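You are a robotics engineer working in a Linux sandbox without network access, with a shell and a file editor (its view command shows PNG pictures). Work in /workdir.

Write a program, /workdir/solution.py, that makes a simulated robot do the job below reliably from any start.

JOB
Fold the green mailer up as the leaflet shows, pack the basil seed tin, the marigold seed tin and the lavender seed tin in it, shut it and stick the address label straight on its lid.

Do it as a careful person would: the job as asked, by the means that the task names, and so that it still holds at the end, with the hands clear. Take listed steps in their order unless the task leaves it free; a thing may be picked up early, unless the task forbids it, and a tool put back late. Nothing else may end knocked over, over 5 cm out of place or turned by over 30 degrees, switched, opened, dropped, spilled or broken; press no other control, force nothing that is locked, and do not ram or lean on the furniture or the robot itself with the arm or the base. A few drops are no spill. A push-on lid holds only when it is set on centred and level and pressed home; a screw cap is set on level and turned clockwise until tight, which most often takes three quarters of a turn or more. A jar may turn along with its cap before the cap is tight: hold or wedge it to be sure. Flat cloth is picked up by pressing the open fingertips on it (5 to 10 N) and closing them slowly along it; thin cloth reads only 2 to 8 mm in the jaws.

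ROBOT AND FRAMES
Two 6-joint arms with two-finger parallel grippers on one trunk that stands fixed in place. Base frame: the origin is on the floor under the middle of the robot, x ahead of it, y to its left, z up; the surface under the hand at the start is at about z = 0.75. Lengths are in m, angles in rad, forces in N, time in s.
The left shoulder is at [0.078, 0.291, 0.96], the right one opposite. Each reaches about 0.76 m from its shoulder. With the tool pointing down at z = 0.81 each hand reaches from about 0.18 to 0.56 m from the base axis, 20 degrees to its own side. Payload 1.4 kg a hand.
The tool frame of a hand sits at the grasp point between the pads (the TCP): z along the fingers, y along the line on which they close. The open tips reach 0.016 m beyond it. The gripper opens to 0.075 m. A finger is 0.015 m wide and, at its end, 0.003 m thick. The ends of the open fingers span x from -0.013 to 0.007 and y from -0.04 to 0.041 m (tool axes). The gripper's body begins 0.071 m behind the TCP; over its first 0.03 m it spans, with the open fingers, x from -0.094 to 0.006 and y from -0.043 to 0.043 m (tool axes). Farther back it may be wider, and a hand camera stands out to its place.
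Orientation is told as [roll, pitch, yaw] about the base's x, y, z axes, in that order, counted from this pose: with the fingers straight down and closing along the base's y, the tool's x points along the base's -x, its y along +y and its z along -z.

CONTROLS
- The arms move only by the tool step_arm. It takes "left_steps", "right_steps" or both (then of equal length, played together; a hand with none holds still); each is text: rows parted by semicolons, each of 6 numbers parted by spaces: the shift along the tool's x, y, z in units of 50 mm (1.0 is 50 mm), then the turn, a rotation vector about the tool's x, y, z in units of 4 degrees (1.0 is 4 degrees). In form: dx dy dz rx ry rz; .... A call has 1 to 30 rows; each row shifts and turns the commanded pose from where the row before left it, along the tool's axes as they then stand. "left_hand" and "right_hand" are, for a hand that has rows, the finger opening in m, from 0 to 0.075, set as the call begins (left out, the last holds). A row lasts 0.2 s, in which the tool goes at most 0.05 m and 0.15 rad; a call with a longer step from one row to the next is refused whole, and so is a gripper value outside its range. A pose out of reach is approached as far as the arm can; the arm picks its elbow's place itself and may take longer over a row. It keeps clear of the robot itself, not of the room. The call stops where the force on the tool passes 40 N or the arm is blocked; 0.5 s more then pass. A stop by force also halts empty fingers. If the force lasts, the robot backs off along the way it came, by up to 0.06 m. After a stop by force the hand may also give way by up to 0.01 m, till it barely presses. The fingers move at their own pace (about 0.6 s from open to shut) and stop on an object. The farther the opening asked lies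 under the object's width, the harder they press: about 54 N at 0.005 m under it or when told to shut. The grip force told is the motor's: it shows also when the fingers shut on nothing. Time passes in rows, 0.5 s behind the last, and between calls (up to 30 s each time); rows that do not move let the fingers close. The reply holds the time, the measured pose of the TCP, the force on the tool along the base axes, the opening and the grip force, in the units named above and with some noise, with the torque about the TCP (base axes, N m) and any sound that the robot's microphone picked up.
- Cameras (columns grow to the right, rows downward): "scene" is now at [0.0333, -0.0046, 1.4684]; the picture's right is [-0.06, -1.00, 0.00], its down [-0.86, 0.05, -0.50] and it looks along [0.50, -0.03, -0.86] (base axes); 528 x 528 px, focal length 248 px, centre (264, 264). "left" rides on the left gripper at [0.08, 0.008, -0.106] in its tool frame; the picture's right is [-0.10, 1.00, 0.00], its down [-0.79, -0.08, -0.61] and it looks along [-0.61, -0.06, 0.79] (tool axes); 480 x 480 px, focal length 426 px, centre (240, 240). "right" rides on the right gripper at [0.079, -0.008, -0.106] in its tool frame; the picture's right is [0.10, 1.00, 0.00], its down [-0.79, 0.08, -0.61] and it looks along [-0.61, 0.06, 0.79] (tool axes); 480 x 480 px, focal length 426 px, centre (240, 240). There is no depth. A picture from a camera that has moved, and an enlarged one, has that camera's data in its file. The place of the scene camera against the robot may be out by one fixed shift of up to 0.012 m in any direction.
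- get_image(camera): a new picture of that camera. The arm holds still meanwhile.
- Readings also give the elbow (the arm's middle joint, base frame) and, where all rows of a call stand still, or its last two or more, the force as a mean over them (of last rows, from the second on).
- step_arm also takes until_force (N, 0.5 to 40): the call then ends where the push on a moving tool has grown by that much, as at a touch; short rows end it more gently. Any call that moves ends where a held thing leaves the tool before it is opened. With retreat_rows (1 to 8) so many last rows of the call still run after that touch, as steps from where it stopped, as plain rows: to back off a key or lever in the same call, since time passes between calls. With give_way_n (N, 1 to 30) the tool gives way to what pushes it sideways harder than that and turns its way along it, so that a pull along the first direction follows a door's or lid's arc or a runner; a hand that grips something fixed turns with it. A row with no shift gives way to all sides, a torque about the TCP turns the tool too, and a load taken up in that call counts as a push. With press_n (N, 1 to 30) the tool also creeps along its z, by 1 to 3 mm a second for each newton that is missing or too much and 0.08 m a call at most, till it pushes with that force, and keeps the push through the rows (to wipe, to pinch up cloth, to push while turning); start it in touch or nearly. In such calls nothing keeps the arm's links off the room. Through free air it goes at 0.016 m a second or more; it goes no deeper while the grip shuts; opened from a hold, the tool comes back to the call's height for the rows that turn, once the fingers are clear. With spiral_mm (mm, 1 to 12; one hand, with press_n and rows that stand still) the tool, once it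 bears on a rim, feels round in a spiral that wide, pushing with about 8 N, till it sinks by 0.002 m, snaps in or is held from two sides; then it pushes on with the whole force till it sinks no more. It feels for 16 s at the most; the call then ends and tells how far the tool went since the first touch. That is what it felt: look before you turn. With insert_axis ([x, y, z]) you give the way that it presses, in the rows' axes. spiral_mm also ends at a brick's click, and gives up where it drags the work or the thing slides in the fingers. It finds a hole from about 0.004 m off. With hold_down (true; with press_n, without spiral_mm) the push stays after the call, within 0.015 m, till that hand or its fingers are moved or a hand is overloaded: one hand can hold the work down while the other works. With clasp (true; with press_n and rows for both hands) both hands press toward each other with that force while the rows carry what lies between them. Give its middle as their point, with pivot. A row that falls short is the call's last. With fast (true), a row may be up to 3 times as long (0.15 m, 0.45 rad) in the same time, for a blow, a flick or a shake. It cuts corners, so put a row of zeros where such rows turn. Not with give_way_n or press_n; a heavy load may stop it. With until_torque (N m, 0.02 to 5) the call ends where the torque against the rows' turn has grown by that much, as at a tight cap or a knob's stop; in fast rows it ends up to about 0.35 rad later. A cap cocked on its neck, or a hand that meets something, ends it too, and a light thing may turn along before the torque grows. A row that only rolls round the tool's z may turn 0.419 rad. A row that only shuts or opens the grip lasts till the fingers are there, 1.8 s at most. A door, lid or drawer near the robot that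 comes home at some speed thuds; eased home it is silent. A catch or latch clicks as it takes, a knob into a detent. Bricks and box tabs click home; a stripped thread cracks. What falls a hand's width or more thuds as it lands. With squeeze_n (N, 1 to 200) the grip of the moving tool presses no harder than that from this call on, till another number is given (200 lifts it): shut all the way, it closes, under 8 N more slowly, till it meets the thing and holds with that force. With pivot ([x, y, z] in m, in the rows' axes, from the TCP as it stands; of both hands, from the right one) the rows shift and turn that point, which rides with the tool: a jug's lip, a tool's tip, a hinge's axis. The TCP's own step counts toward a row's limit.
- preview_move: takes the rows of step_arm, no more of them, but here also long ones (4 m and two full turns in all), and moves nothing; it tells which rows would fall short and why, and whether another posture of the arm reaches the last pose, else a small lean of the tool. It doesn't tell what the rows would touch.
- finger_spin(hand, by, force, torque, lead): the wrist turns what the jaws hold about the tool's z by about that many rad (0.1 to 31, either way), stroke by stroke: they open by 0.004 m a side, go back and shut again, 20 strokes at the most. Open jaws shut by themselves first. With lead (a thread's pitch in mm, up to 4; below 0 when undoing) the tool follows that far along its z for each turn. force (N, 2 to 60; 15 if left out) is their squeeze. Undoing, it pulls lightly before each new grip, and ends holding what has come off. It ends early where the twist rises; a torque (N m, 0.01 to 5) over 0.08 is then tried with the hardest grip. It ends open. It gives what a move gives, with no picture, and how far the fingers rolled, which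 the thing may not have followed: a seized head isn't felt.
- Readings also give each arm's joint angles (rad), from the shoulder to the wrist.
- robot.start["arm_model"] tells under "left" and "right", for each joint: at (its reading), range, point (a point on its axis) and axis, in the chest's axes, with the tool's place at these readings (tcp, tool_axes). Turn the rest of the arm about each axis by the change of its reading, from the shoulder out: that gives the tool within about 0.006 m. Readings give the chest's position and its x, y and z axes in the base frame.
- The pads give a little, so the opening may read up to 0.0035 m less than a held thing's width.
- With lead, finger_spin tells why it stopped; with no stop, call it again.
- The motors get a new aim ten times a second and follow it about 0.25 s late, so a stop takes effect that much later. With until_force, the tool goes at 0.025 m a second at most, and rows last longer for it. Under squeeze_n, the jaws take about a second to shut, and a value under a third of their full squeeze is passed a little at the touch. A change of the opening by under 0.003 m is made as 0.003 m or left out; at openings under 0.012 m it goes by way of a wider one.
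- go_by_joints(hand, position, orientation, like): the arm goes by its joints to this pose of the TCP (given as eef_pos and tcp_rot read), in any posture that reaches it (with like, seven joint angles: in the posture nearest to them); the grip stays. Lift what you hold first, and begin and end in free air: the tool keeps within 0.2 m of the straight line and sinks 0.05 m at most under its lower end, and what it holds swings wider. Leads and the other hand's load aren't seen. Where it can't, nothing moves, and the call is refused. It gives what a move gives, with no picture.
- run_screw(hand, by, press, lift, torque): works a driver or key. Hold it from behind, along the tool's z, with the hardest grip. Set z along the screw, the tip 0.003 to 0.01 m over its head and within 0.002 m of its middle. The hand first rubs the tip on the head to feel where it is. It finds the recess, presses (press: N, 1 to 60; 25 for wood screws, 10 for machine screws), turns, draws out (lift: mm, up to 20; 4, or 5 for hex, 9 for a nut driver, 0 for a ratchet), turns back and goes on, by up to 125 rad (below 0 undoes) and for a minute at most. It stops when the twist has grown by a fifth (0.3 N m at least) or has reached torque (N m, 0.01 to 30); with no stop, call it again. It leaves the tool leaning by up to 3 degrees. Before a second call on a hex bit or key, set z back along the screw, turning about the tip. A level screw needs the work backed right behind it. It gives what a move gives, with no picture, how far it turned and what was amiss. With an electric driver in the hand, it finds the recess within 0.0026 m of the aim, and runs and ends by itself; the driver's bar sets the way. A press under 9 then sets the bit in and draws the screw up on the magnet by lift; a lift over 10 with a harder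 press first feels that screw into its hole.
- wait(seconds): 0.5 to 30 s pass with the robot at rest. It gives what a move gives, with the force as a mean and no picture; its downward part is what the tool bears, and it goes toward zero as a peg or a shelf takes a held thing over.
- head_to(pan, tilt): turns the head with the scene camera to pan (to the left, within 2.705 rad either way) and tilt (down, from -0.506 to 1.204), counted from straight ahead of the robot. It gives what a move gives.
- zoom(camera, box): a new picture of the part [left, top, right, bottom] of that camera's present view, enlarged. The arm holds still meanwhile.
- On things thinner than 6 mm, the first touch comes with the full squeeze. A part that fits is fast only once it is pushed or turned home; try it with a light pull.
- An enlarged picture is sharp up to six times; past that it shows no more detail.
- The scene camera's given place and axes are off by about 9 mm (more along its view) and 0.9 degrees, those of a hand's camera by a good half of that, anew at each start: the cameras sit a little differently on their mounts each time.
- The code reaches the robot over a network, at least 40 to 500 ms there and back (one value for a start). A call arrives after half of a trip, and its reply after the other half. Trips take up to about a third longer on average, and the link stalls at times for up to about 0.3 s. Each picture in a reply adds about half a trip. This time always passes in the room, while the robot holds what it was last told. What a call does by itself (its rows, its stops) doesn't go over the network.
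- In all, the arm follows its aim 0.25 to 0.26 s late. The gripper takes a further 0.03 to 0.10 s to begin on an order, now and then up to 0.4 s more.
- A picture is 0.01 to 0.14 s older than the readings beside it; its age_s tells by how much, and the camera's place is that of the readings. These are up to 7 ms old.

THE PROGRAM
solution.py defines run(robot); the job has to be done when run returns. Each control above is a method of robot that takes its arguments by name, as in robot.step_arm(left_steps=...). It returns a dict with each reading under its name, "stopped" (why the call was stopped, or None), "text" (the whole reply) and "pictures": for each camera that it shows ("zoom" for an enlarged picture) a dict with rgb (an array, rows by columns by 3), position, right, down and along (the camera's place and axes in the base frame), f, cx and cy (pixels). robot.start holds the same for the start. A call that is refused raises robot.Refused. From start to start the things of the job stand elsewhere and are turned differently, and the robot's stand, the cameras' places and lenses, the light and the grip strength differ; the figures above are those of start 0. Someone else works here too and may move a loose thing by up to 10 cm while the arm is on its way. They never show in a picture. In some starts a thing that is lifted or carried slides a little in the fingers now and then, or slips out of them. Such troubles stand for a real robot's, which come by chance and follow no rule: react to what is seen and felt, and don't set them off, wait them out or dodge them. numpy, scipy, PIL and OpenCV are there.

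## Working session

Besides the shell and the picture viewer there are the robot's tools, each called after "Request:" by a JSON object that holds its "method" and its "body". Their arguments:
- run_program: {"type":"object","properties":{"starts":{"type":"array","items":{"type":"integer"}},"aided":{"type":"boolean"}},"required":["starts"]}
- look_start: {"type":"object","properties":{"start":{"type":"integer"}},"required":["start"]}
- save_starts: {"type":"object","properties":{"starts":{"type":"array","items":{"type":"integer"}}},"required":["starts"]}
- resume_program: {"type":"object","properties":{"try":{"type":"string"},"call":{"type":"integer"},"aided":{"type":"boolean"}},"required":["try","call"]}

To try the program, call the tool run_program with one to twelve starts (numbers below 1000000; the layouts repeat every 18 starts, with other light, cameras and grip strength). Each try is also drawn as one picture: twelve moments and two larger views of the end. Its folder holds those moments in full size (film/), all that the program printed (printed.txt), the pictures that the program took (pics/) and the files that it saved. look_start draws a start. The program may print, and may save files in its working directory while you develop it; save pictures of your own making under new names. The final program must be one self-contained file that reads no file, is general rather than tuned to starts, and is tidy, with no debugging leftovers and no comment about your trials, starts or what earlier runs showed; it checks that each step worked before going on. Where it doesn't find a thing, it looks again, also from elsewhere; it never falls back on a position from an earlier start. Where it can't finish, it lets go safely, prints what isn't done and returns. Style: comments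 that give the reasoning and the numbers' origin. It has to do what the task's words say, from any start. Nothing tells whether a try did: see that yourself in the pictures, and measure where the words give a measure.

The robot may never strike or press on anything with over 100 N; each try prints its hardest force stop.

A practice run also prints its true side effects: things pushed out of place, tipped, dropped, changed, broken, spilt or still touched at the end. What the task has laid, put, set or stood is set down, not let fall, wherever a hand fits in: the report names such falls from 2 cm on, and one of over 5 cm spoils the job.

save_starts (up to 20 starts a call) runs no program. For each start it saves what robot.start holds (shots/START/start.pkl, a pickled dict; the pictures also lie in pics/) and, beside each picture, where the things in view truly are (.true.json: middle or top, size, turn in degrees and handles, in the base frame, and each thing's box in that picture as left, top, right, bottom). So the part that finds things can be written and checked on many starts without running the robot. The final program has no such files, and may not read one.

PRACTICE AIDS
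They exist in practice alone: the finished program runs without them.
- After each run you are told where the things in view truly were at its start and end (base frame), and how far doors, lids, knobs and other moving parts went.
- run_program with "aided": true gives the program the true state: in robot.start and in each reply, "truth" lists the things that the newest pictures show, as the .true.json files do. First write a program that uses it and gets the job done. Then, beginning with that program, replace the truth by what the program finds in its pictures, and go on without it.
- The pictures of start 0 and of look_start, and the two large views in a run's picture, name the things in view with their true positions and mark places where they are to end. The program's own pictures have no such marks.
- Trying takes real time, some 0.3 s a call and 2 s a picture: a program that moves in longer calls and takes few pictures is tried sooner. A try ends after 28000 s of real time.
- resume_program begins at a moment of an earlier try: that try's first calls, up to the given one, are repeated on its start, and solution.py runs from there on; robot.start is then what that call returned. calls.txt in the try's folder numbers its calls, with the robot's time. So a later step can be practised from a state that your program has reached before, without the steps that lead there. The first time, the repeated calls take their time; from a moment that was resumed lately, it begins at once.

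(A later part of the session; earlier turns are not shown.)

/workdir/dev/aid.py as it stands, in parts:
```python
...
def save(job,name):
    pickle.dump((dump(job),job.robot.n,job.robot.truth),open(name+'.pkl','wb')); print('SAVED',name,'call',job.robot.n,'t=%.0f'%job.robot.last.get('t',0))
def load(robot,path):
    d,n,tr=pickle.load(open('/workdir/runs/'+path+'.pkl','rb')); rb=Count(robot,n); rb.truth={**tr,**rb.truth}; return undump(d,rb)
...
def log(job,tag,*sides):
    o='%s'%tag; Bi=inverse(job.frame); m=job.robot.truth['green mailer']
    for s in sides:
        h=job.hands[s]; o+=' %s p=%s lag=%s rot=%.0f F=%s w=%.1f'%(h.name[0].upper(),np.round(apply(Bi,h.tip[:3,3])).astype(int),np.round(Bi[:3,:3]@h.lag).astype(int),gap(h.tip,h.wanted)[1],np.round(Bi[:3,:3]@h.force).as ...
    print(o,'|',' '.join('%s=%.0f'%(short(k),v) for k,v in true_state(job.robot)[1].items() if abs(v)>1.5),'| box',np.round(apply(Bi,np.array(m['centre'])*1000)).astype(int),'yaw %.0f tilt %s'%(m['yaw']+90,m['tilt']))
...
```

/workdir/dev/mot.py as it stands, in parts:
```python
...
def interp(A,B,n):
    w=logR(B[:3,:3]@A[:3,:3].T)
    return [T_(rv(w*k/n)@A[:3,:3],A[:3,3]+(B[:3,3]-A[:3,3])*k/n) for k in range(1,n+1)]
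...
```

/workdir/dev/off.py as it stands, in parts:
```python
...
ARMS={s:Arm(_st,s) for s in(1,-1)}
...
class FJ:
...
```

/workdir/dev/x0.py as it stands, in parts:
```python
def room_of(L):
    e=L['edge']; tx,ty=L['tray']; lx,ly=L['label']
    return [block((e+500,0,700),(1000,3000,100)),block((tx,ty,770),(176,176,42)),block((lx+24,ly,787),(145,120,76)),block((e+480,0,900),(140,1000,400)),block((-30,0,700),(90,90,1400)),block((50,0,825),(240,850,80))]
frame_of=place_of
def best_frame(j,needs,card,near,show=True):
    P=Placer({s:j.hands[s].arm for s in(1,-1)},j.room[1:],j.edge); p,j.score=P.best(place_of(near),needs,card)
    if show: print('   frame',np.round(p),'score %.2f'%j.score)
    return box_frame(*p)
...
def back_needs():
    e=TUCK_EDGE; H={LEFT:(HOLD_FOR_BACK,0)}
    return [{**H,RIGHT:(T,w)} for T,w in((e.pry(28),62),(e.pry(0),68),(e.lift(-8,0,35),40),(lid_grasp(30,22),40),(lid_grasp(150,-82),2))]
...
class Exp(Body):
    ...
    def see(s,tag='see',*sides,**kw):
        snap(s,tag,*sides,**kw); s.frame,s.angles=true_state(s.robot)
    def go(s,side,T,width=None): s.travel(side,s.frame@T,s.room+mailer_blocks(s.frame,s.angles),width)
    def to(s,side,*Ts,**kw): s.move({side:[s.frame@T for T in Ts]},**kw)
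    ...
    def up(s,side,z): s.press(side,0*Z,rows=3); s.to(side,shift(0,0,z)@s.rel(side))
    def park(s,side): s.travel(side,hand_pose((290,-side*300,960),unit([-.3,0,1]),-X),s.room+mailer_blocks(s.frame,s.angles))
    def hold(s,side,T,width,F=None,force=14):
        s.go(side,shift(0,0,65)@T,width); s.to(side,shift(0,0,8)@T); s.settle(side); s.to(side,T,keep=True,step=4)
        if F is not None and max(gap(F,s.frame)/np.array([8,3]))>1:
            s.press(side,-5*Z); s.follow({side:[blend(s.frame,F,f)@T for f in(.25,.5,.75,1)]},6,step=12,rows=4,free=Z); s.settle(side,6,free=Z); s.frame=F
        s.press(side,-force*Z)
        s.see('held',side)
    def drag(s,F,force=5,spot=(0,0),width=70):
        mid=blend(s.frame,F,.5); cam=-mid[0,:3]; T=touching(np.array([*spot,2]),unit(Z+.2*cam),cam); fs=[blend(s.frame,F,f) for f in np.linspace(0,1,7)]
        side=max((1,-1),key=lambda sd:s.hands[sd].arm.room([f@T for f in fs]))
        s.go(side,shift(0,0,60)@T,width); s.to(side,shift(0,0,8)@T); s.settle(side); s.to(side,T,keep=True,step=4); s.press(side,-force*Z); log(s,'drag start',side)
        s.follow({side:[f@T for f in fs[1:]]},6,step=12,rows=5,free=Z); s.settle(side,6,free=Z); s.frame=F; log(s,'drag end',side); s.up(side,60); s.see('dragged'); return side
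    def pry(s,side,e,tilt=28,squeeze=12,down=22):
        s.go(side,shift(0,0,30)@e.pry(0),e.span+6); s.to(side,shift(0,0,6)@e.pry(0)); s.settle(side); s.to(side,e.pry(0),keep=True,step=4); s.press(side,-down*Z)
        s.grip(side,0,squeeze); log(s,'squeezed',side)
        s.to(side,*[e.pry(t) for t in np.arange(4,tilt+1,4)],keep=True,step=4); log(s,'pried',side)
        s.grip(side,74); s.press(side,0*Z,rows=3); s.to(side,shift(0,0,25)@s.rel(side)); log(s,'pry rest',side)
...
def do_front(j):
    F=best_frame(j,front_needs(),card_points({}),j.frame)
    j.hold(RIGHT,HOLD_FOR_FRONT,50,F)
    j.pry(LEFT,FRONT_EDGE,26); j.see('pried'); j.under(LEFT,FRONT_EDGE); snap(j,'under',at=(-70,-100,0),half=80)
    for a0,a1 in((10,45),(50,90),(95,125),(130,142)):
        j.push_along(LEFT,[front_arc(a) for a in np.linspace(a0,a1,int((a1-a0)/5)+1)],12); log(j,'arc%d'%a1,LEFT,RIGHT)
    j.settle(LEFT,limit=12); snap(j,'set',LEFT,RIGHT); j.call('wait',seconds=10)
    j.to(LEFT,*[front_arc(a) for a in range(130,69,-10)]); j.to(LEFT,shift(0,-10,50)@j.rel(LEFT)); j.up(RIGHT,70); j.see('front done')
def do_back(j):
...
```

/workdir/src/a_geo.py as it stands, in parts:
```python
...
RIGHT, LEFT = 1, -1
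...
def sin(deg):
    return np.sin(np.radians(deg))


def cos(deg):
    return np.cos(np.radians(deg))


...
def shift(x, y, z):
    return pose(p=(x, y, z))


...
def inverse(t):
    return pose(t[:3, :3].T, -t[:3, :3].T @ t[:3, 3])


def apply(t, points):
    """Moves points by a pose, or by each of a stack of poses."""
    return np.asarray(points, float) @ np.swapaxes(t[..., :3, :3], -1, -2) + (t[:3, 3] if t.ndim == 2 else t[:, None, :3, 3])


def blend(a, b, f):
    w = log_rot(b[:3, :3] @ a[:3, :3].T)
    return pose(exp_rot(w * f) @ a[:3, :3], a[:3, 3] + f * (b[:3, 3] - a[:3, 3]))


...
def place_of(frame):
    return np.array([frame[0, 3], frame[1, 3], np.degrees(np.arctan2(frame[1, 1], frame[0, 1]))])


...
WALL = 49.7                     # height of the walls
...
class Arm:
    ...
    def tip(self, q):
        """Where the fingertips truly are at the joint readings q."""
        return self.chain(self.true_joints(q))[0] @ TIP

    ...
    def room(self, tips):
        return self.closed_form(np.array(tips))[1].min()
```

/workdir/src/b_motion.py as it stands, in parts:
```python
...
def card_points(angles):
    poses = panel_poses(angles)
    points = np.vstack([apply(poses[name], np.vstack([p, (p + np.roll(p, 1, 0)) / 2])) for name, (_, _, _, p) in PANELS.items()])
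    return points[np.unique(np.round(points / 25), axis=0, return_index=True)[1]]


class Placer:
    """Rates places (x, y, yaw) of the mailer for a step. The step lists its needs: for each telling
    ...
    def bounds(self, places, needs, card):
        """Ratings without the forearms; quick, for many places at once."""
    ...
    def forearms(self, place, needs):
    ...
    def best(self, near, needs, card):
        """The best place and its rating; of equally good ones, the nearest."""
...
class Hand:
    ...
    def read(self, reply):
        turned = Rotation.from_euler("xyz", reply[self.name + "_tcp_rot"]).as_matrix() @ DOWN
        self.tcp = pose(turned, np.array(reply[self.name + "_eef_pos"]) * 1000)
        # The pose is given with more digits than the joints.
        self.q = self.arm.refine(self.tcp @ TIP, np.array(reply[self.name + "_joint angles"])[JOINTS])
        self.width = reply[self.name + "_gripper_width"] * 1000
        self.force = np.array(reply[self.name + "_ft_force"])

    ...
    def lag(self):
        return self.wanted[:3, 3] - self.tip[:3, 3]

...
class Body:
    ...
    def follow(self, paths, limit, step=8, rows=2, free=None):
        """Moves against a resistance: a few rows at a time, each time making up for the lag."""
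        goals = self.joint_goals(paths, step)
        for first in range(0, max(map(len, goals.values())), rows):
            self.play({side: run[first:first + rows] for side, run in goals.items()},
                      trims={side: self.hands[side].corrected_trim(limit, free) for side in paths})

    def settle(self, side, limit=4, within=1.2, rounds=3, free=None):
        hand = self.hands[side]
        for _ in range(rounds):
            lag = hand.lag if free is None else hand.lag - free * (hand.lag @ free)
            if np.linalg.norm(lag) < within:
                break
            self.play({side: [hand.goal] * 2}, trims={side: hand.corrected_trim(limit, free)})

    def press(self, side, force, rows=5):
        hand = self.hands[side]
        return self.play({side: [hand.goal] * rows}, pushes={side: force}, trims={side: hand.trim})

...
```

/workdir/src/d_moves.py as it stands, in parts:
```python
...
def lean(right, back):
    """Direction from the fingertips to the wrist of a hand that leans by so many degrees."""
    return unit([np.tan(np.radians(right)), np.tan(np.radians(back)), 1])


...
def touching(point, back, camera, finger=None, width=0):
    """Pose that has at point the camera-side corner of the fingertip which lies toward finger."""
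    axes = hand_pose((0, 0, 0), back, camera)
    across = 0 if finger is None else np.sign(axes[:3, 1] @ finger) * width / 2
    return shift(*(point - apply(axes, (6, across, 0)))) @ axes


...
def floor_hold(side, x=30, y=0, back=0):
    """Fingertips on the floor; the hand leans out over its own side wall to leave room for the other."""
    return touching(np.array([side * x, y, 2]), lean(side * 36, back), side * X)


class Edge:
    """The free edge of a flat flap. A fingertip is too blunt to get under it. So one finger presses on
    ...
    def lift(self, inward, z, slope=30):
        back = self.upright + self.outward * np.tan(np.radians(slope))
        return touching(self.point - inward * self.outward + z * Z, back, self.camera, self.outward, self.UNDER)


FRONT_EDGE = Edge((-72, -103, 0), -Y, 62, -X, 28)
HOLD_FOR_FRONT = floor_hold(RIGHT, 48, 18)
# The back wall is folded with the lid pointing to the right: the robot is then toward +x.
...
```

```bash
cd /workdir; cat dev/x0.py; cat dev/y1.py; cat dev/mk.sh; head -c 6000 runs/040_start3/printed.txt
```

```text
def room_of(L):
    e=L['edge']; tx,ty=L['tray']; lx,ly=L['label']
    return [block((e+500,0,700),(1000,3000,100)),block((tx,ty,770),(176,176,42)),block((lx+24,ly,787),(145,120,76)),block((e+480,0,900),(140,1000,400)),block((-30,0,700),(90,90,1400)),block((50,0,825),(240,850,80))]
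frame_of=place_of
def best_frame(j,needs,card,near,show=True):
    P=Placer({s:j.hands[s].arm for s in(1,-1)},j.room[1:],j.edge); p,j.score=P.best(place_of(near),needs,card)
    if show: print('   frame',np.round(p),'score %.2f'%j.score)
    return box_frame(*p)
def front_needs():
    e=FRONT_EDGE; H={RIGHT:(HOLD_FOR_FRONT,50)}
    return [{**H,LEFT:(T,w)} for T,w in((e.pry(26),62),(e.pry(0),68),(e.lift(-8,0),40),(front_arc(90),40),(front_arc(145),40))]
def back_needs():
    e=TUCK_EDGE; H={LEFT:(HOLD_FOR_BACK,0)}
    return [{**H,RIGHT:(T,w)} for T,w in((e.pry(28),62),(e.pry(0),68),(e.lift(-8,0,35),40),(lid_grasp(30,22),40),(lid_grasp(150,-82),2))]
def ear_needs(s):
    H={-s:(floor_hold(-s),40)}
    return [{**H,s:(ear_push(s,e,a),0)} for e in(-1,1) for a in(-20,80,155)]
def side_needs(s):
    H={-s:(floor_hold(-s),40)}; e=side_edge(s)
    return [{**H,s:(T,w)} for T,w in((e.pry(26),62),(e.pry(0),68),(e.lift(-8,0),40),(e.lift(100,80),40),(roll_pose(s,135,62,60),60),(roll_pose(s,45,62,60),60),(roll_pose(s,78,12,10),10))]
class Exp(Body):
    def __init__(s,robot):
        Body.__init__(s,Count(robot,0)); s.scene={k:v for k,v in robot.start['pictures']['scene'].items() if k!='rgb'}
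        for sd,h in s.hands.items(): h.arm.offset,h.arm.sag=[np.array(v)/1000 for v in CAL3[sd]]
        s.frame,s.angles=true_state(s.robot); s.edge=309
        s.room=room_of(dict(edge=309,tray=(514,238),label=(524,-420)))
    def see(s,tag='see',*sides,**kw):
        snap(s,tag,*sides,**kw); s.frame,s.angles=true_state(s.robot)
    def go(s,side,T,width=None): s.travel(side,s.frame@T,s.room+mailer_blocks(s.frame,s.angles),width)
    def to(s,side,*Ts,**kw): s.move({side:[s.frame@T for T in Ts]},**kw)
    def push_along(s,side,Ts,limit,**kw): s.follow({side:[s.frame@T for T in Ts]},limit,**kw)
    def rel(s,side): return inverse(s.frame)@s.hands[side].wanted
    def up(s,side,z): s.press(side,0*Z,rows=3); s.to(side,shift(0,0,z)@s.rel(side))
    def park(s,side): s.travel(side,hand_pose((290,-side*300,960),unit([-.3,0,1]),-X),s.room+mailer_blocks(s.frame,s.angles))
    def hold(s,side,T,width,F=None,force=14):
        s.go(side,shift(0,0,65)@T,width); s.to(side,shift(0,0,8)@T); s.settle(side); s.to(side,T,keep=True,step=4)
        if F is not None and max(gap(F,s.frame)/np.array([8,3]))>1:
            s.press(side,-5*Z); s.follow({side:[blend(s.frame,F,f)@T for f in(.25,.5,.75,1)]},6,step=12,rows=4,free=Z); s.settle(side,6,free=Z); s.frame=F
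        s.press(side,-force*Z)
        s.see('held',side)
    def drag(s,F,force=5,spot=(0,0),width=70):
        mid=blend(s.frame,F,.5); cam=-mid[0,:3]; T=touching(np.array([*spot,2]),unit(Z+.2*cam),cam); fs=[blend(s.frame,F,f) for f in np.linspace(0,1,7)]
        side=max((1,-1),key=lambda sd:s.hands[sd].arm.room([f@T for f in fs]))
        s.go(side,shift(0,0,60)@T,width); s.to(side,shift(0,0,8)@T); s.settle(side); s.to(side,T,keep=True,step=4); s.press(side,-force*Z); log(s,'drag start',side)
        s.follow({side:[f@T for f in fs[1:]]},6,step=12,rows=5,free=Z); s.settle(side,6,free=Z); s.frame=F; log(s,'drag end',side); s.up(side,60); s.see('dragged'); return side
    def pry(s,side,e,tilt=28,squeeze=12,down=22):
        s.go(side,shift(0,0,30)@e.pry(0),e.span+6); s.to(side,shift(0,0,6)@e.pry(0)); s.settle(side); s.to(side,e.pry(0),keep=True,step=4); s.press(side,-down*Z)
        s.grip(side,0,squeeze); log(s,'squeezed',side)
        s.to(side,*[e.pry(t) for t in np.arange(4,tilt+1,4)],keep=True,step=4); log(s,'pried',side)
        s.grip(side,74); s.press(side,0*Z,rows=3); s.to(side,shift(0,0,25)@s.rel(side)); log(s,'pry rest',side)
    def under(s,side,e,slope=30,deep=5):
        s.to(side,e.lift(-9,25,slope),widths={side:e.UNDER}); s.to(side,e.lift(-9,6,slope)); s.settle(side); s.to(side,e.lift(-9,-1.5,slope),keep=True,step=4)
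        z0=float(np.clip(-1.5-s.hands[side].lag[2],-2,3)); log(s,'touch z0=%.1f'%z0,side)
        s.push_along(side,[e.lift(deep,z0,slope)],4,step=4,free=Z); s.settle(side,4,free=Z); log(s,'under',side)
def lid_hold(tip):
    n=tip[1:3,1]; d=unit([n[1],-n[0]]); d=d*np.sign(d@-tip[1:3,2]); p=tip[1:3,3]-(FLOOR_Y,MID); L=LID_Y-FLOOR_Y
    t=p@d-np.sqrt(max(0,L*L-p@p+(p@d)**2)); c=p-t*d; b=np.degrees(np.arctan2(c[1],c[0])); l=np.degrees(np.arctan2(d[1],d[0]))-b
    return b,l,inverse(panel_poses({'back':b,'lid':l})['lid'])@tip
def do_front(j):
    F=best_frame(j,front_needs(),card_points({}),j.frame)
    j.hold(RIGHT,HOLD_FOR_FRONT,50,F)
    j.pry(LEFT,FRONT_EDGE,26); j.see('pried'); j.under(LEFT,FRONT_EDGE); snap(j,'under',at=(-70,-100,0),half=80)
    for a0,a1 in((10,45),(50,90),(95,125),(130,142)):
        j.push_along(LEFT,[front_arc(a) for a in np.linspace(a0,a1,int((a1-a0)/5)+1)],12); log(j,'arc%d'%a1,LEFT,RIGHT)
    j.settle(LEFT,limit=12); snap(j,'set',LEFT,RIGHT); j.call('wait',seconds=10)
    j.to(LEFT,*[front_arc(a) for a in range(130,69,-10)]); j.to(LEFT,shift(0,-10,50)@j.rel(LEFT)); j.up(RIGHT,70); j.see('front done')
def do_back(j):
    e=TUCK_EDGE; j.hold(LEFT,HOLD_FOR_BACK,0,force=16)
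    j.pry(RIGHT,e); j.see('pried'); j.under(RIGHT,e,35)
    def lifted(b,deep=0,w=40):
        E=apply(panel_poses({'back':b,'lid':.72*b,'tuck':9})['tuck'],(0,253.3,0)); T=e.lift(253.3-E[1],E[2],35)
        return T@shift(0,np.sign(T[1,1])*(40-w)/2,deep)
    j.push_along(RIGHT,[lifted(b,8) for b in(3,8,14,20,26)],4,step=12,rows=3); snap(j,'lifted',RIGHT,LEFT,at=(0,120,60))
    j.to(RIGHT,lifted(26,58),step=8); j.settle(RIGHT); snap(j,'deep',RIGHT,at=(0,120,60))
    j.to(RIGHT,lifted(26,58,10),widths={RIGHT:12},step=6); j.grip(RIGHT,0); j.see('pinched',RIGHT,at=(0,120,60))
    b,l,G=lid_hold(inverse(j.frame)@j.hands[RIGHT].tip); print('felt',b,l,G[:3,3].round(),(inverse(j.frame@panel_poses(j.angles)['lid'])@j.hands[RIGHT].tip).round(2))
    P=lambda b,l: panel_poses({'back':b,'lid':l})['lid']@G
    keys=[(b,l),(55,0),(90,-30),(120,-57),(148,-80)]
    for k in range(4): j.push_along(RIGHT,[P(*v) for v in along(keys[k:k+2],4)],12,step=10); snap(j,'b%d'%keys[k+1][0],RIGHT,LEFT)
    j.settle(RIGHT,12); log(j,'set',RIGHT,LEFT); j.call('wait',seconds=10)
    j.to(RIGHT,*[P(*v) for v in along([keys[-1],(86,-38)],4)]); log(j,'back',RIGHT)
    j.grip(RIGHT,40); j.to(RIGHT,j.rel(RIGHT)@back_off(75)); j.up(LEFT,70); j.see('back done')
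def run(robot):
    j=Exp(robot); j.park(LEFT)
    do_front(j); j.park(LEFT); save(j,'s1')
    F=best_frame(j,back_needs(),card_points(j.angles),j.frame)
    s=j.drag(F,spot=(0,10)); print(frame_of(F).round(),frame_of(j.frame).round())
    if s==RIGHT: j.park(RIGHT)
    save(j,'s2')
    do_back(j); save(j,'s3')
#!/bin/bash
cd /workdir; cat src/a_geo.py src/b_motion.py src/d_moves.py dev/aid.py dev/x0.py "$@" > solution.py; python3 -m py_compile solution.py
   frame [437 -82  -2] score 1.00
held R p=[48 13  1] lag=[-5  5  4] rot=2 F=[-1  0 16] w=50.0 |  | box [-3  3  1] yaw -2 tilt 0
squeezed L p=[-74 -85  -4] lag=[5 9 8] rot=2 F=[ 2 -1 27] w=64.4 |  | box [0 0 1] yaw -2 tilt 0
pried L p=[-73 -71  13] lag=[ 4 -1  4] rot=2 F=[-1 -2 25] w=61.9 | front=31 | box [0 0 1] yaw -2 tilt 0
pry rest L p=[-70 -77  39] lag=[0 4 4] rot=1 F=[1 1 0] w=73.8 | front=10 | box [0 0 1] yaw -2 tilt 0
pried | front=10 | box [0 0 1] yaw -2 tilt 0
touch z0=3.0 L p=[-64 -95  16] lag=[-2 -1 -5] rot=0 F=[-3 -4  8] w=40.0 | front=10 | box [0 0 1] yaw -2 tilt 0
under L p=[-67 -92  15] lag=[ 0 10  0] rot=2 F=[-3 -8 15] w=40.0 | front=10 | box [0 0 1] yaw -2 tilt 0
under | front=10 | box [0 0 1] yaw -2 tilt 0
arc45 L p=[-71 -71  36] lag=[4 5 6] rot=2 F=[-1 -4 -2] w=40.3 R p=[51 10  1] lag=[-4  5  4] rot=1 F=[ 0  0 17] w=50.0 | front=36 | box [0 1 1] yaw -3 tilt 0
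arc90 L p=[-68 -37  51] lag=[1 0 0] rot=0 F=[-2 -5 -1] w=40.0 R p=[51 10  1] lag=[-4  5  4] rot=1 F=[ 0  0 17] w=50.0 | front=92 | box [0 1 1] yaw -3 tilt 0
arc125 L p=[-60 -16  50] lag=[-7  0 -6] rot=1 F=[-2 -7  4] w=40.0 R p=[51 11  1] lag=[-4  4  4] rot=1 F=[ 0  1 16] w=49.7 | front=123 | box [0 2 1] yaw -4 tilt 0
arc142 L p=[-57  -8  47] lag=[-10   1 -11] rot=2 F=[-2 -9  9] w=40.0 R p=[52 13  1] lag=[-5  2  4] rot=2 F=[ 0  2 15] w=49.0 | front=127 | box [0 5 1] yaw -6 tilt 0
set L p=[-57  -6  44] lag=[-10  -1  -8] rot=2 F=[ 0 -8 13] w=40.0 R p=[52 13  1] lag=[-6  2  5] rot=2 F=[-1  2 17] w=49.0 | front=130 | box [1 6 1] yaw -7 tilt 0
front done | front=77 | box [1 6 1] yaw -7 tilt 0
SAVED s1 call 64 t=104
   frame [463  -1 -78] score 1.00
drag start R p=[-2 14  3] lag=[-2  1  0] rot=1 F=[-1  0  7] w=69.8 | front=77 | box [0 0 1] yaw -7 tilt 0
drag end R p=[-7 12  5] lag=[ 3  3 -2] rot=1 F=[-3  3  7] w=70.2 | front=77 | box [-2 28  1] yaw -17 tilt 0
dragged | front=77 | box [-2 26  1] yaw -18 tilt 0
[463.  -1. -78.] [470. -26. -18.]
SAVED s2 call 80 t=130
held L p=[ -6 -19  -1] lag=[0 6 4] rot=1 F=[ 1  2 21] w=0.0 | front=77 | box [0 0 1] yaw -18 tilt 0
Traceback (most recent call last):
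  File "solution.py", line 848, in run
    do_back(j); save(j,'s3')
    ~~~~~~~^^^
  File "solution.py", line 827, in do_back
    j.pry(RIGHT,e); j.see('pried'); j.under(RIGHT,e,35)
    ~~~~~^^^^^^^^^
  File "solution.py", line 805, in pry
    s.go(side,shift(0,0,30)@e.pry(0),e.span+6); s.to(side,shift(0,0,6)@e.pry(0)); s.settle(side); s.to(side,e.pry(0),keep=True,step=4); s.press(side,-down*Z)
    ~~~~^^^^^^^^^^^^^^^^^^^^^^^^^^^^^^^^^^^^^^
  File "solution.py", line 787, in go
    def go(s,side,T,width=None): s.travel(side,s.frame@T,s.room+mailer_blocks(s.frame,s.angles),width)
                                 ~~~~~~~~^^^^^^^^^^^^^^^^^^^^^^^^^^^^^^^^^^^^^^^^^^^^^^^^^^^^^^^^^^^^^
  File "solution.py", line 601, in travel
    goal = hand.arm.solve(goal) if np.ndim(goal) == 2 else np.array(goal, float)
           ~~~~~~~~~~~~~~^^^^^^
  File "solution.py", line 272, in solve
    raise Trouble(f"the {self.name} hand can't reach {np.round(tip[:3, 3])}")
<run_path>.Trouble: the right hand can't reach [686. -92. 782.]
```

View /workdir/runs/040_start3/m0.png

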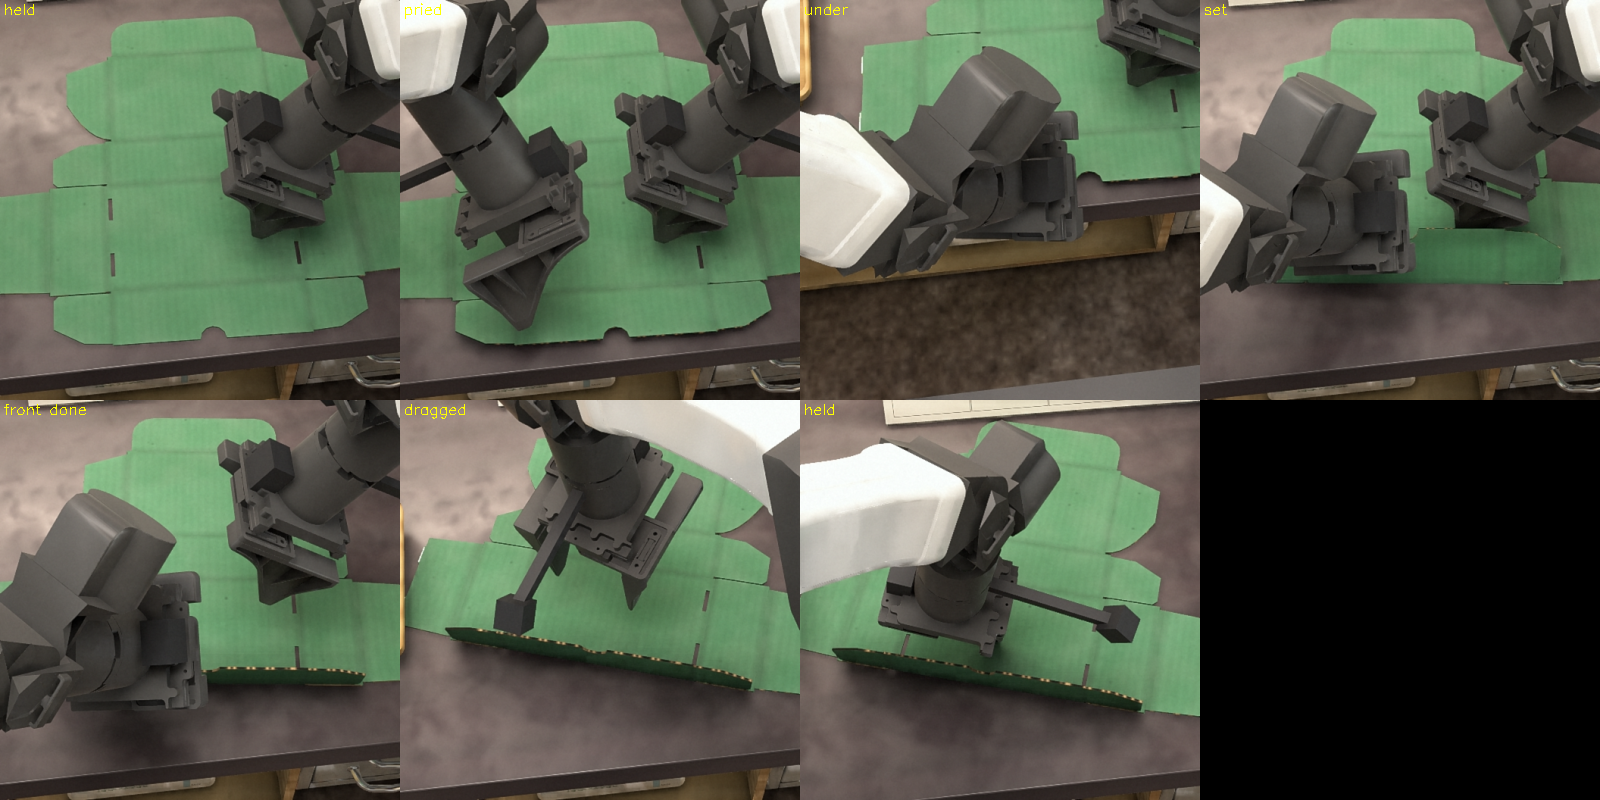

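```bash
cd /workdir; python3 - <<'E'
import re
s=open('dev/x0.py').read()
s=s.replace("j.hold(RIGHT,HOLD_FOR_FRONT,50,F)","j.hold(RIGHT,HOLD_FOR_FRONT,20,F,force=20)").replace("H={RIGHT:(HOLD_FOR_FRONT,50)}","H={RIGHT:(HOLD_FOR_FRONT,20)}")
a=s.index("    def drag(s,F"); b=s.index("    def pry(s,side")
s=s[:a]+'''    def drag(s,F,force=6,width=66):
        fs=[blend(s.frame,F,f) for f in np.linspace(0,1,7)]; opts=[]
        for side in(1,-1):
            for spot in(1,-1):
                for cam in(1,-1):
                    for ln in(0,15,30):
                        T=touching(np.array([spot*78,0,2]),lean(cam*ln,0),cam*X); opts.append((min(.5,s.hands[side].arm.room([f@T for f in fs]))+.05*(side==spot),side,T,spot,cam,ln))
        r,side,T,*rest=max(opts,key=lambda o:o[0]); print('drag',r,side,rest)
        if apply(inverse(s.frame),s.hands[-side].tip[:3,3])[2]<190: s.park(-side)
        s.go(side,shift(0,0,65)@T,width); s.to(side,shift(0,0,8)@T); s.settle(side); s.to(side,T,keep=True,step=4); s.press(side,-force*Z); log(s,'drag start',side)
        s.follow({side:[f@T for f in fs[1:]]},6,step=12,rows=5,free=Z); s.settle(side,6,free=Z); s.frame=F; log(s,'drag end',side); s.up(side,65); s.see('dragged'); return side
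'''+s[b:]
s=s.replace("z0=float(np.clip(-1.5-s.hands[side].lag[2],-2,3))","z0=float(np.clip(.5-s.hands[side].lag[2],-1,6))")
open('dev/x0.py','w').write(s)
s=open('src/d_moves.py').read().replace("floor_hold(RIGHT, 48, 18)","floor_hold(RIGHT, 48, 20)"); open('src/d_moves.py','w').write(s)
E
cat > dev/y1.py <<'E'
def run(robot):
    j=load(robot,'035_start3/s0'); j.room=room_of(dict(edge=309,tray=(514,238),label=(524,-420)))
    do_front(j); j.park(LEFT); save(j,'s1')
    F=best_frame(j,back_needs(),card_points(j.angles),j.frame)
    s=j.drag(F); print(frame_of(F).round(),frame_of(j.frame).round())
    if s==RIGHT: j.park(RIGHT)
    save(j,'s2')
    do_back(j); save(j,'s3')
E
dev/mk.sh dev/y1.py
```

```text
(no output)
```

Request:
{"method": "resume_program", "body": {"try": "035_start3", "call": 2, "aided": true}}

```text
start 3: the program crashed; ended at 131 s after 79 calls; force stops 0; side effects: none; picture: runs/041_start3/film.png
truly, at the start (base frame, m): green mailer middle [0.461, -0.066, 0.751], turned -93.0 degrees; basil seed tin middle [0.474, 0.274, 0.782], turned -87.0 degrees; green mailer inside top [0.465, -0.066, 0.752], turned -93.0 degrees; marigold seed tin middle [0.478, 0.198, 0.782], turned -87.0 degrees; lavender seed tin middle [0.55, 0.278, 0.782], turned -87.0 degrees; address label middle [0.524, -0.42, 0.825], turned -90.0 degrees; label feeder middle [0.56, -0.42, 0.787], turned -90.0 degrees; green mailer right inner wall middle [0.453, -0.231, 0.751], turned to 0.0 degrees (shut 90.0, open 0.0); green mailer right front ear middle [0.379, -0.168, 0.751], turned to -0.0 degrees (shut 90.0, open 0.0); green mailer right wall top middle [0.454, -0.204, 0.751], turned to 0.0 degrees (shut 90.0, open 0.0); seed tin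 tray middle [0.514, 0.238, 0.765], turned -87.0 degrees; green mailer right outer wall middle [0.455, -0.177, 0.751], turned to -0.0 degrees (shut 90.0, open 0.0); tomato seed tin middle [0.554, 0.202, 0.782], turned -87.0 degrees; green mailer right back ear middle [0.532, -0.176, 0.751], turned to 0.0 degrees (shut 90.0, open 0.0)
truly, at the end (base frame, m): green mailer middle [0.43, 0.004, 0.751], turned -102.0 degrees; basil seed tin middle [0.491, 0.302, 0.782], turned -97.0 degrees; green mailer inside top [0.434, 0.004, 0.752], turned -102.0 degrees; marigold seed tin middle [0.482, 0.227, 0.782], turned -97.0 degrees; lavender seed tin middle [0.566, 0.293, 0.782], turned -97.0 degrees; address label middle [0.524, -0.42, 0.825], turned -90.0 degrees; green mailer left front ear middle [0.393, 0.121, 0.773], turned to -11.2 degrees (shut 90.0, open 0.0); green mailer right inner wall middle [0.395, -0.157, 0.751], turned to 0.0 degrees (shut 90.0, open 0.0); green mailer right front ear middle [0.347, -0.086, 0.773], turned to -11.2 degrees (shut 90.0, open 0.0); green mailer right wall top middle [0.4, -0.131, 0.751], turned to 0.0 degrees (shut 90.0, open 0.0); green mailer left inner wall middle [0.466, 0.166, 0.752], turned to 0.5 degrees (shut 90.0, open 0.0); seed tin tray middle [0.524, 0.261, 0.765], turned -98.0 degrees; green mailer left wall top middle [0.46, 0.139, 0.751], turned to 0.6 degrees (shut 90.0, open 0.0); green mailer right outer wall middle [0.406, -0.104, 0.751], turned to 0.0 degrees (shut 90.0, open 0.0); green mailer left outer wall middle [0.454, 0.113, 0.751], turned to 0.3 degrees (shut 90.0, open 0.0); tomato seed tin middle [0.556, 0.218, 0.782], turned -98.0 degrees
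truly, parts that move: green mailer right inner wall turns from 90 (shut) to 0 (open) degrees: 0 at the start, 0 to 0 on the way, 0 at the end; green mailer right front ear turns from 90 (shut) to 0 (open) degrees: -0 at the start, -25.1 to -0 on the way, -11.2 at the end; green mailer right wall top turns from 90 (shut) to 0 (open) degrees: 0 at the start, 0 to 0 on the way, 0 at the end; green mailer right outer wall turns from 90 (shut) to 0 (open) degrees: -0 at the start, -0 to -0 on the way, 0 at the end; green mailer right back ear turns from 90 (shut) to 0 (open) degrees: 0 at the start, 0 to 0 on the way, 0 at the end; green mailer left front ear turns from 90 (shut) to 0 (open) degrees: -0 at the start, -25.1 to -0 on the way, -11.2 at the end; green mailer left inner wall turns from 90 (shut) to 0 (open) degrees: 0 at the start, 0 to 0.5 on the way, 0.5 at the end; green mailer left wall top turns from 90 (shut) to 0 (open) degrees: 0 at the start, 0 to 0.6 on the way, 0.6 at the end
0  1 24] w=19.4 | front=38 | box [0 1 1] yaw -4 tilt 0
arc90 L p=[-67 -36  53] lag=[ 0 -1 -2] rot=0 F=[-2 -4  0] w=40.3 R p=[50 11 -1] lag=[-5  8  7] rot=2 F=[ 1  1 23] w=19.4 | front=96 | box [0 1 1] yaw -4 tilt 0
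arc125 L p=[-63 -11  49] lag=[-3 -5 -5] rot=1 F=[-1 -3  1] w=40.0 R p=[50 11 -1] lag=[-5  8  7] rot=2 F=[ 0  0 23] w=19.4 | front=133 | box [0 1 1] yaw -4 tilt 0
arc142 L p=[-63  -6  42] lag=[-3 -2 -5] rot=1 F=[-1 -5  5] w=40.0 R p=[50 11 -1] lag=[-5  8  7] rot=2 F=[ 1  1 23] w=19.4 | Rfe=-9 Lfe=-9 front=144 | box [0 1 1] yaw -4 tilt 0
set L p=[-64  -5  39] lag=[-3 -3 -3] rot=1 F=[ 1 -3  6] w=40.0 R p=[50 11 -1] lag=[-5  8  7] rot=2 F=[ 0  0 23] w=19.4 | Rfe=-20 Lfe=-20 front=146 | box [0 1 1] yaw -4 tilt 0
front done | Rfe=-11 Lfe=-11 front=88 | box [0 1 1] yaw -4 tilt 0
SAVED s1 call 65 t=105
   frame [463  -1 -78] score 1.00
drag 0.55 1 [1, 1, 0]
drag start R p=[73 -1  1] lag=[-1  1  1] rot=1 F=[-1  0 10] w=66.2 | Rfe=-11 Lfe=-11 front=88 | box [0 0 1] yaw -4 tilt 0
drag end R p=[72 -2  2] lag=[0 2 0] rot=1 F=[4 2 6] w=66.2 | Rfe=-11 Lfe=-11 front=81 | box [ 31 -12   1] yaw -13 tilt 0
dragged | Rfe=-11 Lfe=-11 front=81 | box [ 31 -12   1] yaw -12 tilt 0
[463.  -1. -78.] [430.   4. -12.]
SAVED s2 call 81 t=131
Traceback (most recent call last):
  File "solution.py", line 854, in run
    do_back(j); save(j,'s3')
    ~~~~~~~^^^
  File "solution.py", line 832, in do_back
    e=TUCK_EDGE; j.hold(LEFT,HOLD_FOR_BACK,0,force=16)
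                 ~~~~~~^^^^^^^^^^^^^^^^^^^^^^^^^^^^^^^
  File "solution.py", line 794, in hold
    s.go(side,shift(0,0,65)@T,width); s.to(side,shift(0,0,8)@T); s.settle(side); s.to(side,T,keep=True,step=4)
    ~~~~^^^^^^^^^^^^^^^^^^^^^^^^^^^^
  File "solution.py", line 787, in go
    def go(s,side,T,width=None): s.travel(side,s.frame@T,s.room+mailer_blocks(s.frame,s.angles),width)
                                 ~~~~~~~~^^^^^^^^^^^^^^^^^^^^^^^^^^^^^^^^^^^^^^^^^^^^^^^^^^^^^^^^^^^^^
  File "solution.py", line 601, in travel
    goal = hand.arm.solve(goal) if np.ndim(goal) == 2 else np.array(goal, float)
           ~~~~~~~~~~~~~~^^^^^^
  File "solution.py", line 272, in solve
    raise Trouble(f"the {self.name} hand can't reach {np.round(tip[:3, 3])}")
<run_path>.Trouble: the left hand can't reach [418.  13. 818.]
```

```bash
cd /workdir; cat dev/off.py; sed -n 1,30p dev/chk.py; cat dev/flat.py; cat dev/errfit.py
```

```text
# offline helpers: library + layouts
import pickle,json,itertools
exec(''.join(open('/workdir/'+f).read() for f in('src/a_geo.py','src/b_motion.py','src/d_moves.py','dev/x0.py')))
import sys; sys.path.insert(0,'/workdir/dev')
from chk import LAY,arm_parts,box_parts,env_parts,dist,draw,hand_parts,HN
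_st=pickle.load(open('/workdir/shots/3/start.pkl','rb'))
ARMS={s:Arm(_st,s) for s in(1,-1)}
np.set_printoptions(precision=2,suppress=True,linewidth=200)
class FJ:
    def __init__(s,k):
        L=LAY[k]; s.room=room_of(L); s.edge=L['edge']; s.frame=box_frame(*L['box']); s.hands={sd:type('H',(),dict(arm=ARMS[sd])) for sd in(1,-1)}
def survey(variants,card,lays=range(18),n=2000):
    for k in lays:
        j=FJ(k); o=[]
        for needs in variants:
            F=best_frame(j,needs,card,j.frame,show=False); o.append('%5.2f %-18s'%(j.score,np.round(frame_of(F)).astype(int)))
        print('%2d e=%d'%(k,j.edge),' | '.join(o),flush=True)
def hp(side,T,w): return {n:apply(T,v) for n,v in zip(HN,hand_parts(w,side))}
TABLE={'table':np.array([(x,y,z) for x in(-900,900) for y in(-900,900) for z in(-50,0)],float)}
def check(need,angles,skip=(),lift=np.eye(4)):
    B={k:v for k,v in box_parts(lift,angles).items() if not any(str(x)==k for x in skip)}; H={s:hp(s,*need[s]) for s in need}; o=''
    for s in H: o+=' %s: box %s low %.0f'%(NAME[s][0],dist(H[s],B),min(v[:,2].min() for k,v in H[s].items() if k[0]!='f'))
    if len(H)==2: o+=' hands %s'%(dist(H[1],H[-1]),)
    print(o)
# offline geometry checks (dev only)
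import sys,pickle,json; sys.path.insert(0,'/workdir/src')
from a_geo import *
_st=pickle.load(open('/workdir/shots/3/start.pkl','rb'))
ARMS={s:Arm(_st,s) for s in(1,-1)}
def boxv(x,y,z): return np.array([(a,b,c) for a in x for b in y for c in z],float)
def cyl(a,b,r,n=10):
    a,b=np.array(a,float),np.array(b,float); d=unit(b-a); u=unit(cross(d,[.3,.5,.8])); v=cross(d,u)
    t=np.arange(n)*2*np.pi/n; c=r*(np.outer(np.cos(t),u)+np.outer(np.sin(t),v)); return np.vstack([a+c,b+c])
HN=['f-0','f-1','f-2','f+0','f+1','f+2','rail','body','motor','stalk','cam','j5','j4','link','fore','upper']
def hand_parts(w,side):
    o=[]; sg=-side
    for s in(-1,1):
        def sec(z,x0,t): return [(x,s*(w/2+y),z) for x in(6,x0) for y in(0,t)]
        o+=[np.array(sec(0,-5.5,2)+sec(-28,-30,6.5)),np.array(sec(-28,-30,6.5)+sec(-54,-52,16.7)),np.array(sec(-54,-52,16.7)+sec(-66,-95,22)+sec(-78,-95,27))]
    b=max(45,w/2+32)
    return o+[boxv((-95,6),(-b,b),(-78,-92)),boxv((-95,6),(-45,45),(-92,-107)),cyl((-44,0,-107),(-44,0,-160),29),boxv((-20,80),(sg*8-6,sg*8+6),(-130,-142)),boxv((72,100),(sg*8-14,sg*8+14),(-118,-152))]
def arm_parts(side,q,w,arm=None):
    T,P,A=(arm or ARMS[side]).chain(q); T=T@TIP
    o=[apply(T,v) for v in hand_parts(w,side)]
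    c5=P[4]+A[4]*((P[5]-P[4])@A[4])
    o+=[cyl(c5-A[4]*30,c5+A[4]*70,32),cyl(P[3]-A[3]*36,P[3]+A[3]*36,34),cyl(P[3],P[4],30),cyl(P[2],P[3],38),cyl(P[1],P[2],38)]
    return dict(zip(HN,o))
def box_parts(B,ang):
    ps=panel_poses(ang); return {str(n):apply(B@ps[n],np.vstack([v[3]+Z,v[3]-Z])) for n,v in PANELS.items()}
def gjk(A,B):
    v=A.mean(0)-B.mean(0); lo=0
    for _ in range(80):
        w=A[np.argmin(A@v)]-B[np.argmax(B@v)]; n=np.linalg.norm(v)
        if n<.05: break
import sys; sys.path.insert(0,'dev')
from kin import *
import cv2
from scipy.optimize import least_squares
from scipy.ndimage import map_coordinates
HALF=np.array([(10.6,-103),(83.3,-103),(83.3,-101.7),(107.8,-100),(132.3,-85.7),(132.3,-59),(128.5,-55.2),None or (135.4,-54),(135.4,-51.8),(188.5,-48.3),(188.5,48.3),(135.4,51.8),(135.4,54),(128.5,55.4),(132.3,59.5),(132.3,86.7),(107.8,100.3),(83.3,102.2),(77.5,104.5),(88.5,109.5),(99.5,119.5),(109.5,134),(119.1,149.8),(119.1,189.4),(77.5,204.7),(77.5,208),(73.3,208),(73.3,233),(71,242),(64,250),(53,253.3),(0,253.3)])/1000
def outline(H=HALF,step=.004):
    P=np.vstack([H,H[-2::-1]*[-1,1]]); pts=[];nr=[];sid=[]
    for i,(a,b) in enumerate(zip(P[:-1],P[1:])):
        L=np.linalg.norm(b-a)
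        if L<.012: continue
        n=int(L/step); t=(b-a)/L
        for k in range(n): pts.append(a+(b-a)*(k+.5)/n*.9+.05*(b-a)); nr.append([t[1],-t[0]]); sid.append(i)
    return np.c_[pts,np.full(len(pts),.002)],np.c_[nr,np.zeros(len(pts))],np.array(sid)
def camT(c): return T_(Rot.from_matrix(np.c_[c['right'],c['down'],c['along']]).as_matrix(),c['position'])
def pj(c,T,P):
    d=(P-T[:3,3])@T[:3,:3]; return np.stack([c['cx']+c['f']*d[:,0]/d[:,2],c['cy']+c['f']*d[:,1]/d[:,2]],-1)-.5
def green(rgb):
    a=cv2.GaussianBlur(rgb.astype(np.float32),(0,0),.7); return a[...,1]-.5*(a[...,0]+a[...,2]),(a[...,1]-np.maximum(a[...,0],a[...,2]))/(a[...,1]+15)
def fitcam(c,B,H=HALF,T=None):
    P,N,sid=outline(H); P=P@B[:3,:3].T+B[:3,3]; N=N@B[:3,:3].T
    g,gn=green(c['rgb']); T=camT(c) if T is None else T; h,w=g.shape
    m=(gn>.1).astype(np.uint8); m=cv2.morphologyEx(m,cv2.MORPH_OPEN,np.ones((3,3)))
    mf=cv2.GaussianBlur(m.astype(np.float32),(0,0),1)
    for rad in (45,45,30,20,12,8,5,3,3):
        uv=pj(c,T,P); n=pj(c,T,P+N*.001)-uv; t=pj(c,T,P+np.cross([0,0,1],N)*.001)-uv
        n2=np.c_[t[:,1],-t[:,0]]; n2*=np.sign((n2*n).sum(1))[:,None]; n=n2/np.linalg.norm(n2,axis=1)[:,None]
        s=np.arange(-rad,rad+.01,.5); Q=uv[:,None]+s[None,:,None]*n[:,None]
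        im=mf if rad>5 else g/30
        pr=map_coordinates(im,[Q[...,1],Q[...,0]],order=1,mode='nearest'); d=pr[:,:-2]-pr[:,2:]
        dd=d*np.exp(-.5*(s[1:-1]/rad/.8)**2); k=np.clip(dd.argmax(1),1,d.shape[1]-2); i=np.arange(len(k))
        a,b_,cc=d[i,k-1],d[i,k],d[i,k+1]; off=s[1:-1][k]+.5*np.clip(.5*(a-cc)/np.minimum(a-2*b_+cc,-1e-6),-1,1)
        E=uv+off[:,None]*n; ok=(b_>.15)&(E>4).all(1)&(E<w-5).all(1)
        if ok.sum()<20: return None
        ctr=P[ok].mean(0)
        def mk(x): return T_(rv(x[3:]),x[:3]+ctr-rv(x[3:])@ctr)@T
        def res(x): return ((pj(c,mk(x),P[ok])-E[ok])*n[ok]).sum(1)
        pw=(300,100) if rad>10 else (1,1)
        r=least_squares(lambda x:np.r_[res(x),x[:3]*pw[0],x[3:]*pw[1]],np.zeros(6),loss='cauchy',f_scale=max(.4,rad/5),x_scale=.01); e=res(r.x); T=mk(r.x)
    J=r.jac[:-6]; inl=np.abs(e)<1
    return dict(T=T,n=inl.sum(),N=ok.sum(),rms=np.sqrt(np.mean(e[inl]**2)),P=P[ok][inl],E=E[ok][inl],nrm=n[ok][inl],sid=sid[ok][inl],e=e[inl],scale=np.linalg.norm(pj(c,T,P+N*.001)-pj(c,T,P),axis=1)[ok][inl])
if __name__=='__main__':
  for run,B in(('006_start3',T_(rv([0,0,np.radians(-92.9)]),[.461,-.066,.75])),('006_start16',T_(rv([0,0,np.radians(-85)]),[.442,-.103,.75]))):
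    D=pickle.load(open(f'runs/{run}/data.pkl','rb')); out=[]; S={}
    np.set_printoptions(precision=1,suppress=True,linewidth=200)
    for i,d in enumerate(D):
        if d['kind']=='scene' and i>0: continue
        if run.endswith('16') and i>40: break
        f=fitcam(d['pic'],B)
        if f is None: print(i,'none'); continue
        C=camT(d['pic']); h=d['kind']; M=meas(d['r'],h) if h!='scene' else C; Tt=f['T']@inv(C)@M
        print(i,h,f['n'],f['N'],round(f['rms'],2),(Tt[:3,3]-M[:3,3])*1000,np.degrees(logR(Tt[:3,:3]@M[:3,:3].T)))
        if h!='scene':
            out.append(dict(h=h,fit=f,C=C,M=M,q=qof(d['r'],h),c={k:v for k,v in d['pic'].items() if k!='rgb'},r=d['r']))
            for s_,e,sc in zip(f['sid'],f['e'],f['scale']): S.setdefault(s_,[]).append(-e/sc)
    print({int(k):round(float(np.median(v)),2) for k,v in sorted(S.items())})
    pickle.dump(out,open(f'runs/{run}/fits.pkl','wb'))
import sys; sys.path.insert(0,'dev')
from flat import *
MODEL=pickle.load(open('/workdir/shots/3/start.pkl','rb'))['arm_model']
np.set_printoptions(precision=1,suppress=True,linewidth=220)
def grav(k,q):
    T,P,A=k.chain(q); g=np.array([0,0,-9.81])
    # rough link masses
    pts=[(1,(P[1]+P[2])/2,1.4),(2,(P[2]+P[3])/2,1.0),(3,(P[3]+P[4])/2,.45),(4,P[5],.4),(5,P[5]+T[:3,2]*.04,.7)]
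    return np.array([sum(m*np.cross(c-P[j],g)@A[j] for l,c,m in pts if l>=j) for j in range(6)])
def X(x): return T_(rv(x[3:]),x[:3])
if __name__=='__main__':
 for run in('006_start3','006_start16'):
  F=pickle.load(open(f'runs/{run}/fits.pkl','rb'))
  for h in('right','left'):
    k=Kin(MODEL[h],np.array([0,0,.96]))
    A=[f for f in F if f['h']==h]
    for i,f in enumerate(A):
        f['dir']=np.sign(f['q']-A[i-1]['q']) if i else np.zeros(6); f['g']=grav(k,f['q'])
    A=[f for f in A[1:] if f['fit']['n']>75]
    if len(A)<10: continue
    print(run,h,len(A),'model-vs-read',np.abs([(k.fk(f['q'])[:3,3]-f['M'][:3,3])*1000 for f in A]).max(0), (inv(A[0]['M'])@A[0]['C'])[:3,3]*1000,(inv(A[5]['M'])@A[5]['C'])[:3,3]*1000)
    for mode in('off','off+g','off+g+sg','off+g+dir','off+g+sg+dir'):
        def pred(x,f):
            dq=x[:6].copy()
            if '+g' in mode: dq+=x[12:18]*f['g']
            if 'sg' in mode: dq+=x[18:24]*np.tanh(f['g']/.05)
            if 'dir' in mode: dq+=x[24:30]*f['dir']
            T=X(np.r_[x[30:32],0,0,0,0])@k.fk(f['q']+dq)@inv(k.fk(f['q']))@f['M']
            return T,T@inv(f['M'])@f['C']@X(x[6:12])
        def res(x,raw=False):
            o=[]
            for f in A:
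                T,C=pred(x,f); Tt=f['fit']['T']@inv(C)@T
                o.append(np.r_[(Tt[:3,3]-T[:3,3])*1000,np.degrees(logR(Tt[:3,:3]@T[:3,:3].T))*4])
            o=np.array(o)
            return o if raw else np.r_[o.ravel(),x[:6]/.04,x[6:9]/.004,x[9:12]/.008,x[12:30]/.02,x[30:]/.0005]
        r=least_squares(res,np.zeros(32),x_scale=.01); x=r.x*1000; o=res(r.x,True)
        print(' ',mode,'rms',np.round(o.std(0),2).tolist(),'off',x[:6],'cam',x[6:12],'g',x[12:18],'sg',x[18:24],'dir',x[24:30])
```

```bash
cd /workdir; cat > /tmp/t1.py <<'E'
exec(open('/workdir/dev/off.py').read())
def fneeds(w):
    e=Edge((w*72,-103,0),-Y,62,w*X,28); H={-w:(floor_hold(-w,48,20),20)}
    def arc(a):
        r=np.interp(a,[10,60],[45,38]); return e.lift(WALL-r*cos(a),1+r*sin(a))
    return [{**H,w:(T,ww)} for T,ww in((e.pry(26),62),(e.pry(0),68),(e.lift(-8,0),40),(arc(90),40),(arc(145),40))]
card=card_points({})
for k in range(18):
    j=FJ(k); P=Placer(ARMS,j.room[1:],j.edge); p0=place_of(j.frame); o=''
    for w in(-1,1):
        N=fneeds(w); G=np.stack(np.meshgrid(np.arange(j.edge+20,520,8),np.arange(-300,170,8),[p0[2]]),-1).reshape(-1,3)
        b=P.bounds(G,N,card); best=(-9,None)
        for i in np.argsort(-b)[:60]:
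            r=min(b[i],P.forearms(G[i],N))
            if r>best[0]: best=(r,G[i])
        o+=' | %5.2f %s'%(best[0],np.round(best[1]))
    print(k,j.edge,np.round(p0),o,flush=True)
E
time python3 /tmp/t1.py
```

```text
0 260.0 [395. -69. -18.]  |  1.00 [376. -92. -18.] | -0.38 [392.   4. -18.]
1 259.0 [396. -32.  28.]  |  0.06 [415. -52.  28.] |  0.69 [383. -44.  28.]
2 259.0 [408.  -4. -39.]  |  0.69 [327. -20. -39.] | -0.00 [431.  -4. -39.]
3 309.0 [461. -66.  -3.]  |  1.00 [425. -84.  -3.] |  0.64 [449. -84.  -3.]
4 209.0 [ 336. -229.  -21.]  |  0.28 [ 357. -172.  -21.] | -0.30 [317. -12. -21.]
5 259.0 [ 411. -179.  -30.]  |  0.37 [ 335. -140.  -30.] | -0.15 [423. -20. -30.]
6 309 [444. -30.  10.]  |  1.00 [433.  12.  10.] |  1.00 [433.   4.  10.]
7 309.0 [462. -82. -29.]  |  0.83 [353. -52. -29.] |  0.46 [449. -20. -29.]
8 359 [470.  -3.  17.]  |  1.00 [467. -28.  17.] |  0.92 [411.  12.  17.]
9 158.0 [ 296. -103.   18.]  | -0.30 [ 274. -244.   18.] | -0.30 [ 266. -252.   18.]
10 259.0 [382.  58. -26.]  |  1.00 [359. -20. -26.] | -0.10 [415.  84. -26.]
11 209.0 [358.  45.  18.]  | -0.30 [ 413. -268.   18.] | -0.16 [365. 132.  18.]
12 309.0 [ 434. -145.  -30.]  |  0.70 [345. -92. -30.] | -0.10 [433. -60. -30.]
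13 209.0 [ 365. -153.  -28.]  |  0.52 [ 349. -132.  -28.] | -0.30 [325.  20. -28.]
14 209.0 [ 353. -132.   10.]  | -0.23 [ 365. -164.   10.] | -0.08 [ 357. -180.   10.]
15 209.0 [ 328. -122.   -5.]  | -0.15 [365. -92.  -5.] | -0.18 [ 365. -260.   -5.]
16 298.0 [ 442. -103.    5.]  |  1.00 [ 422. -164.    5.] |  0.61 [ 438. -108.    5.]
17 359.0 [ 482. -140.  -25.]  |  0.35 [ 387. -100.  -25.] | -0.11 [443. -92. -25.]
real	0m17.127s
user	0m15.998s
sys	0m0.292s
```

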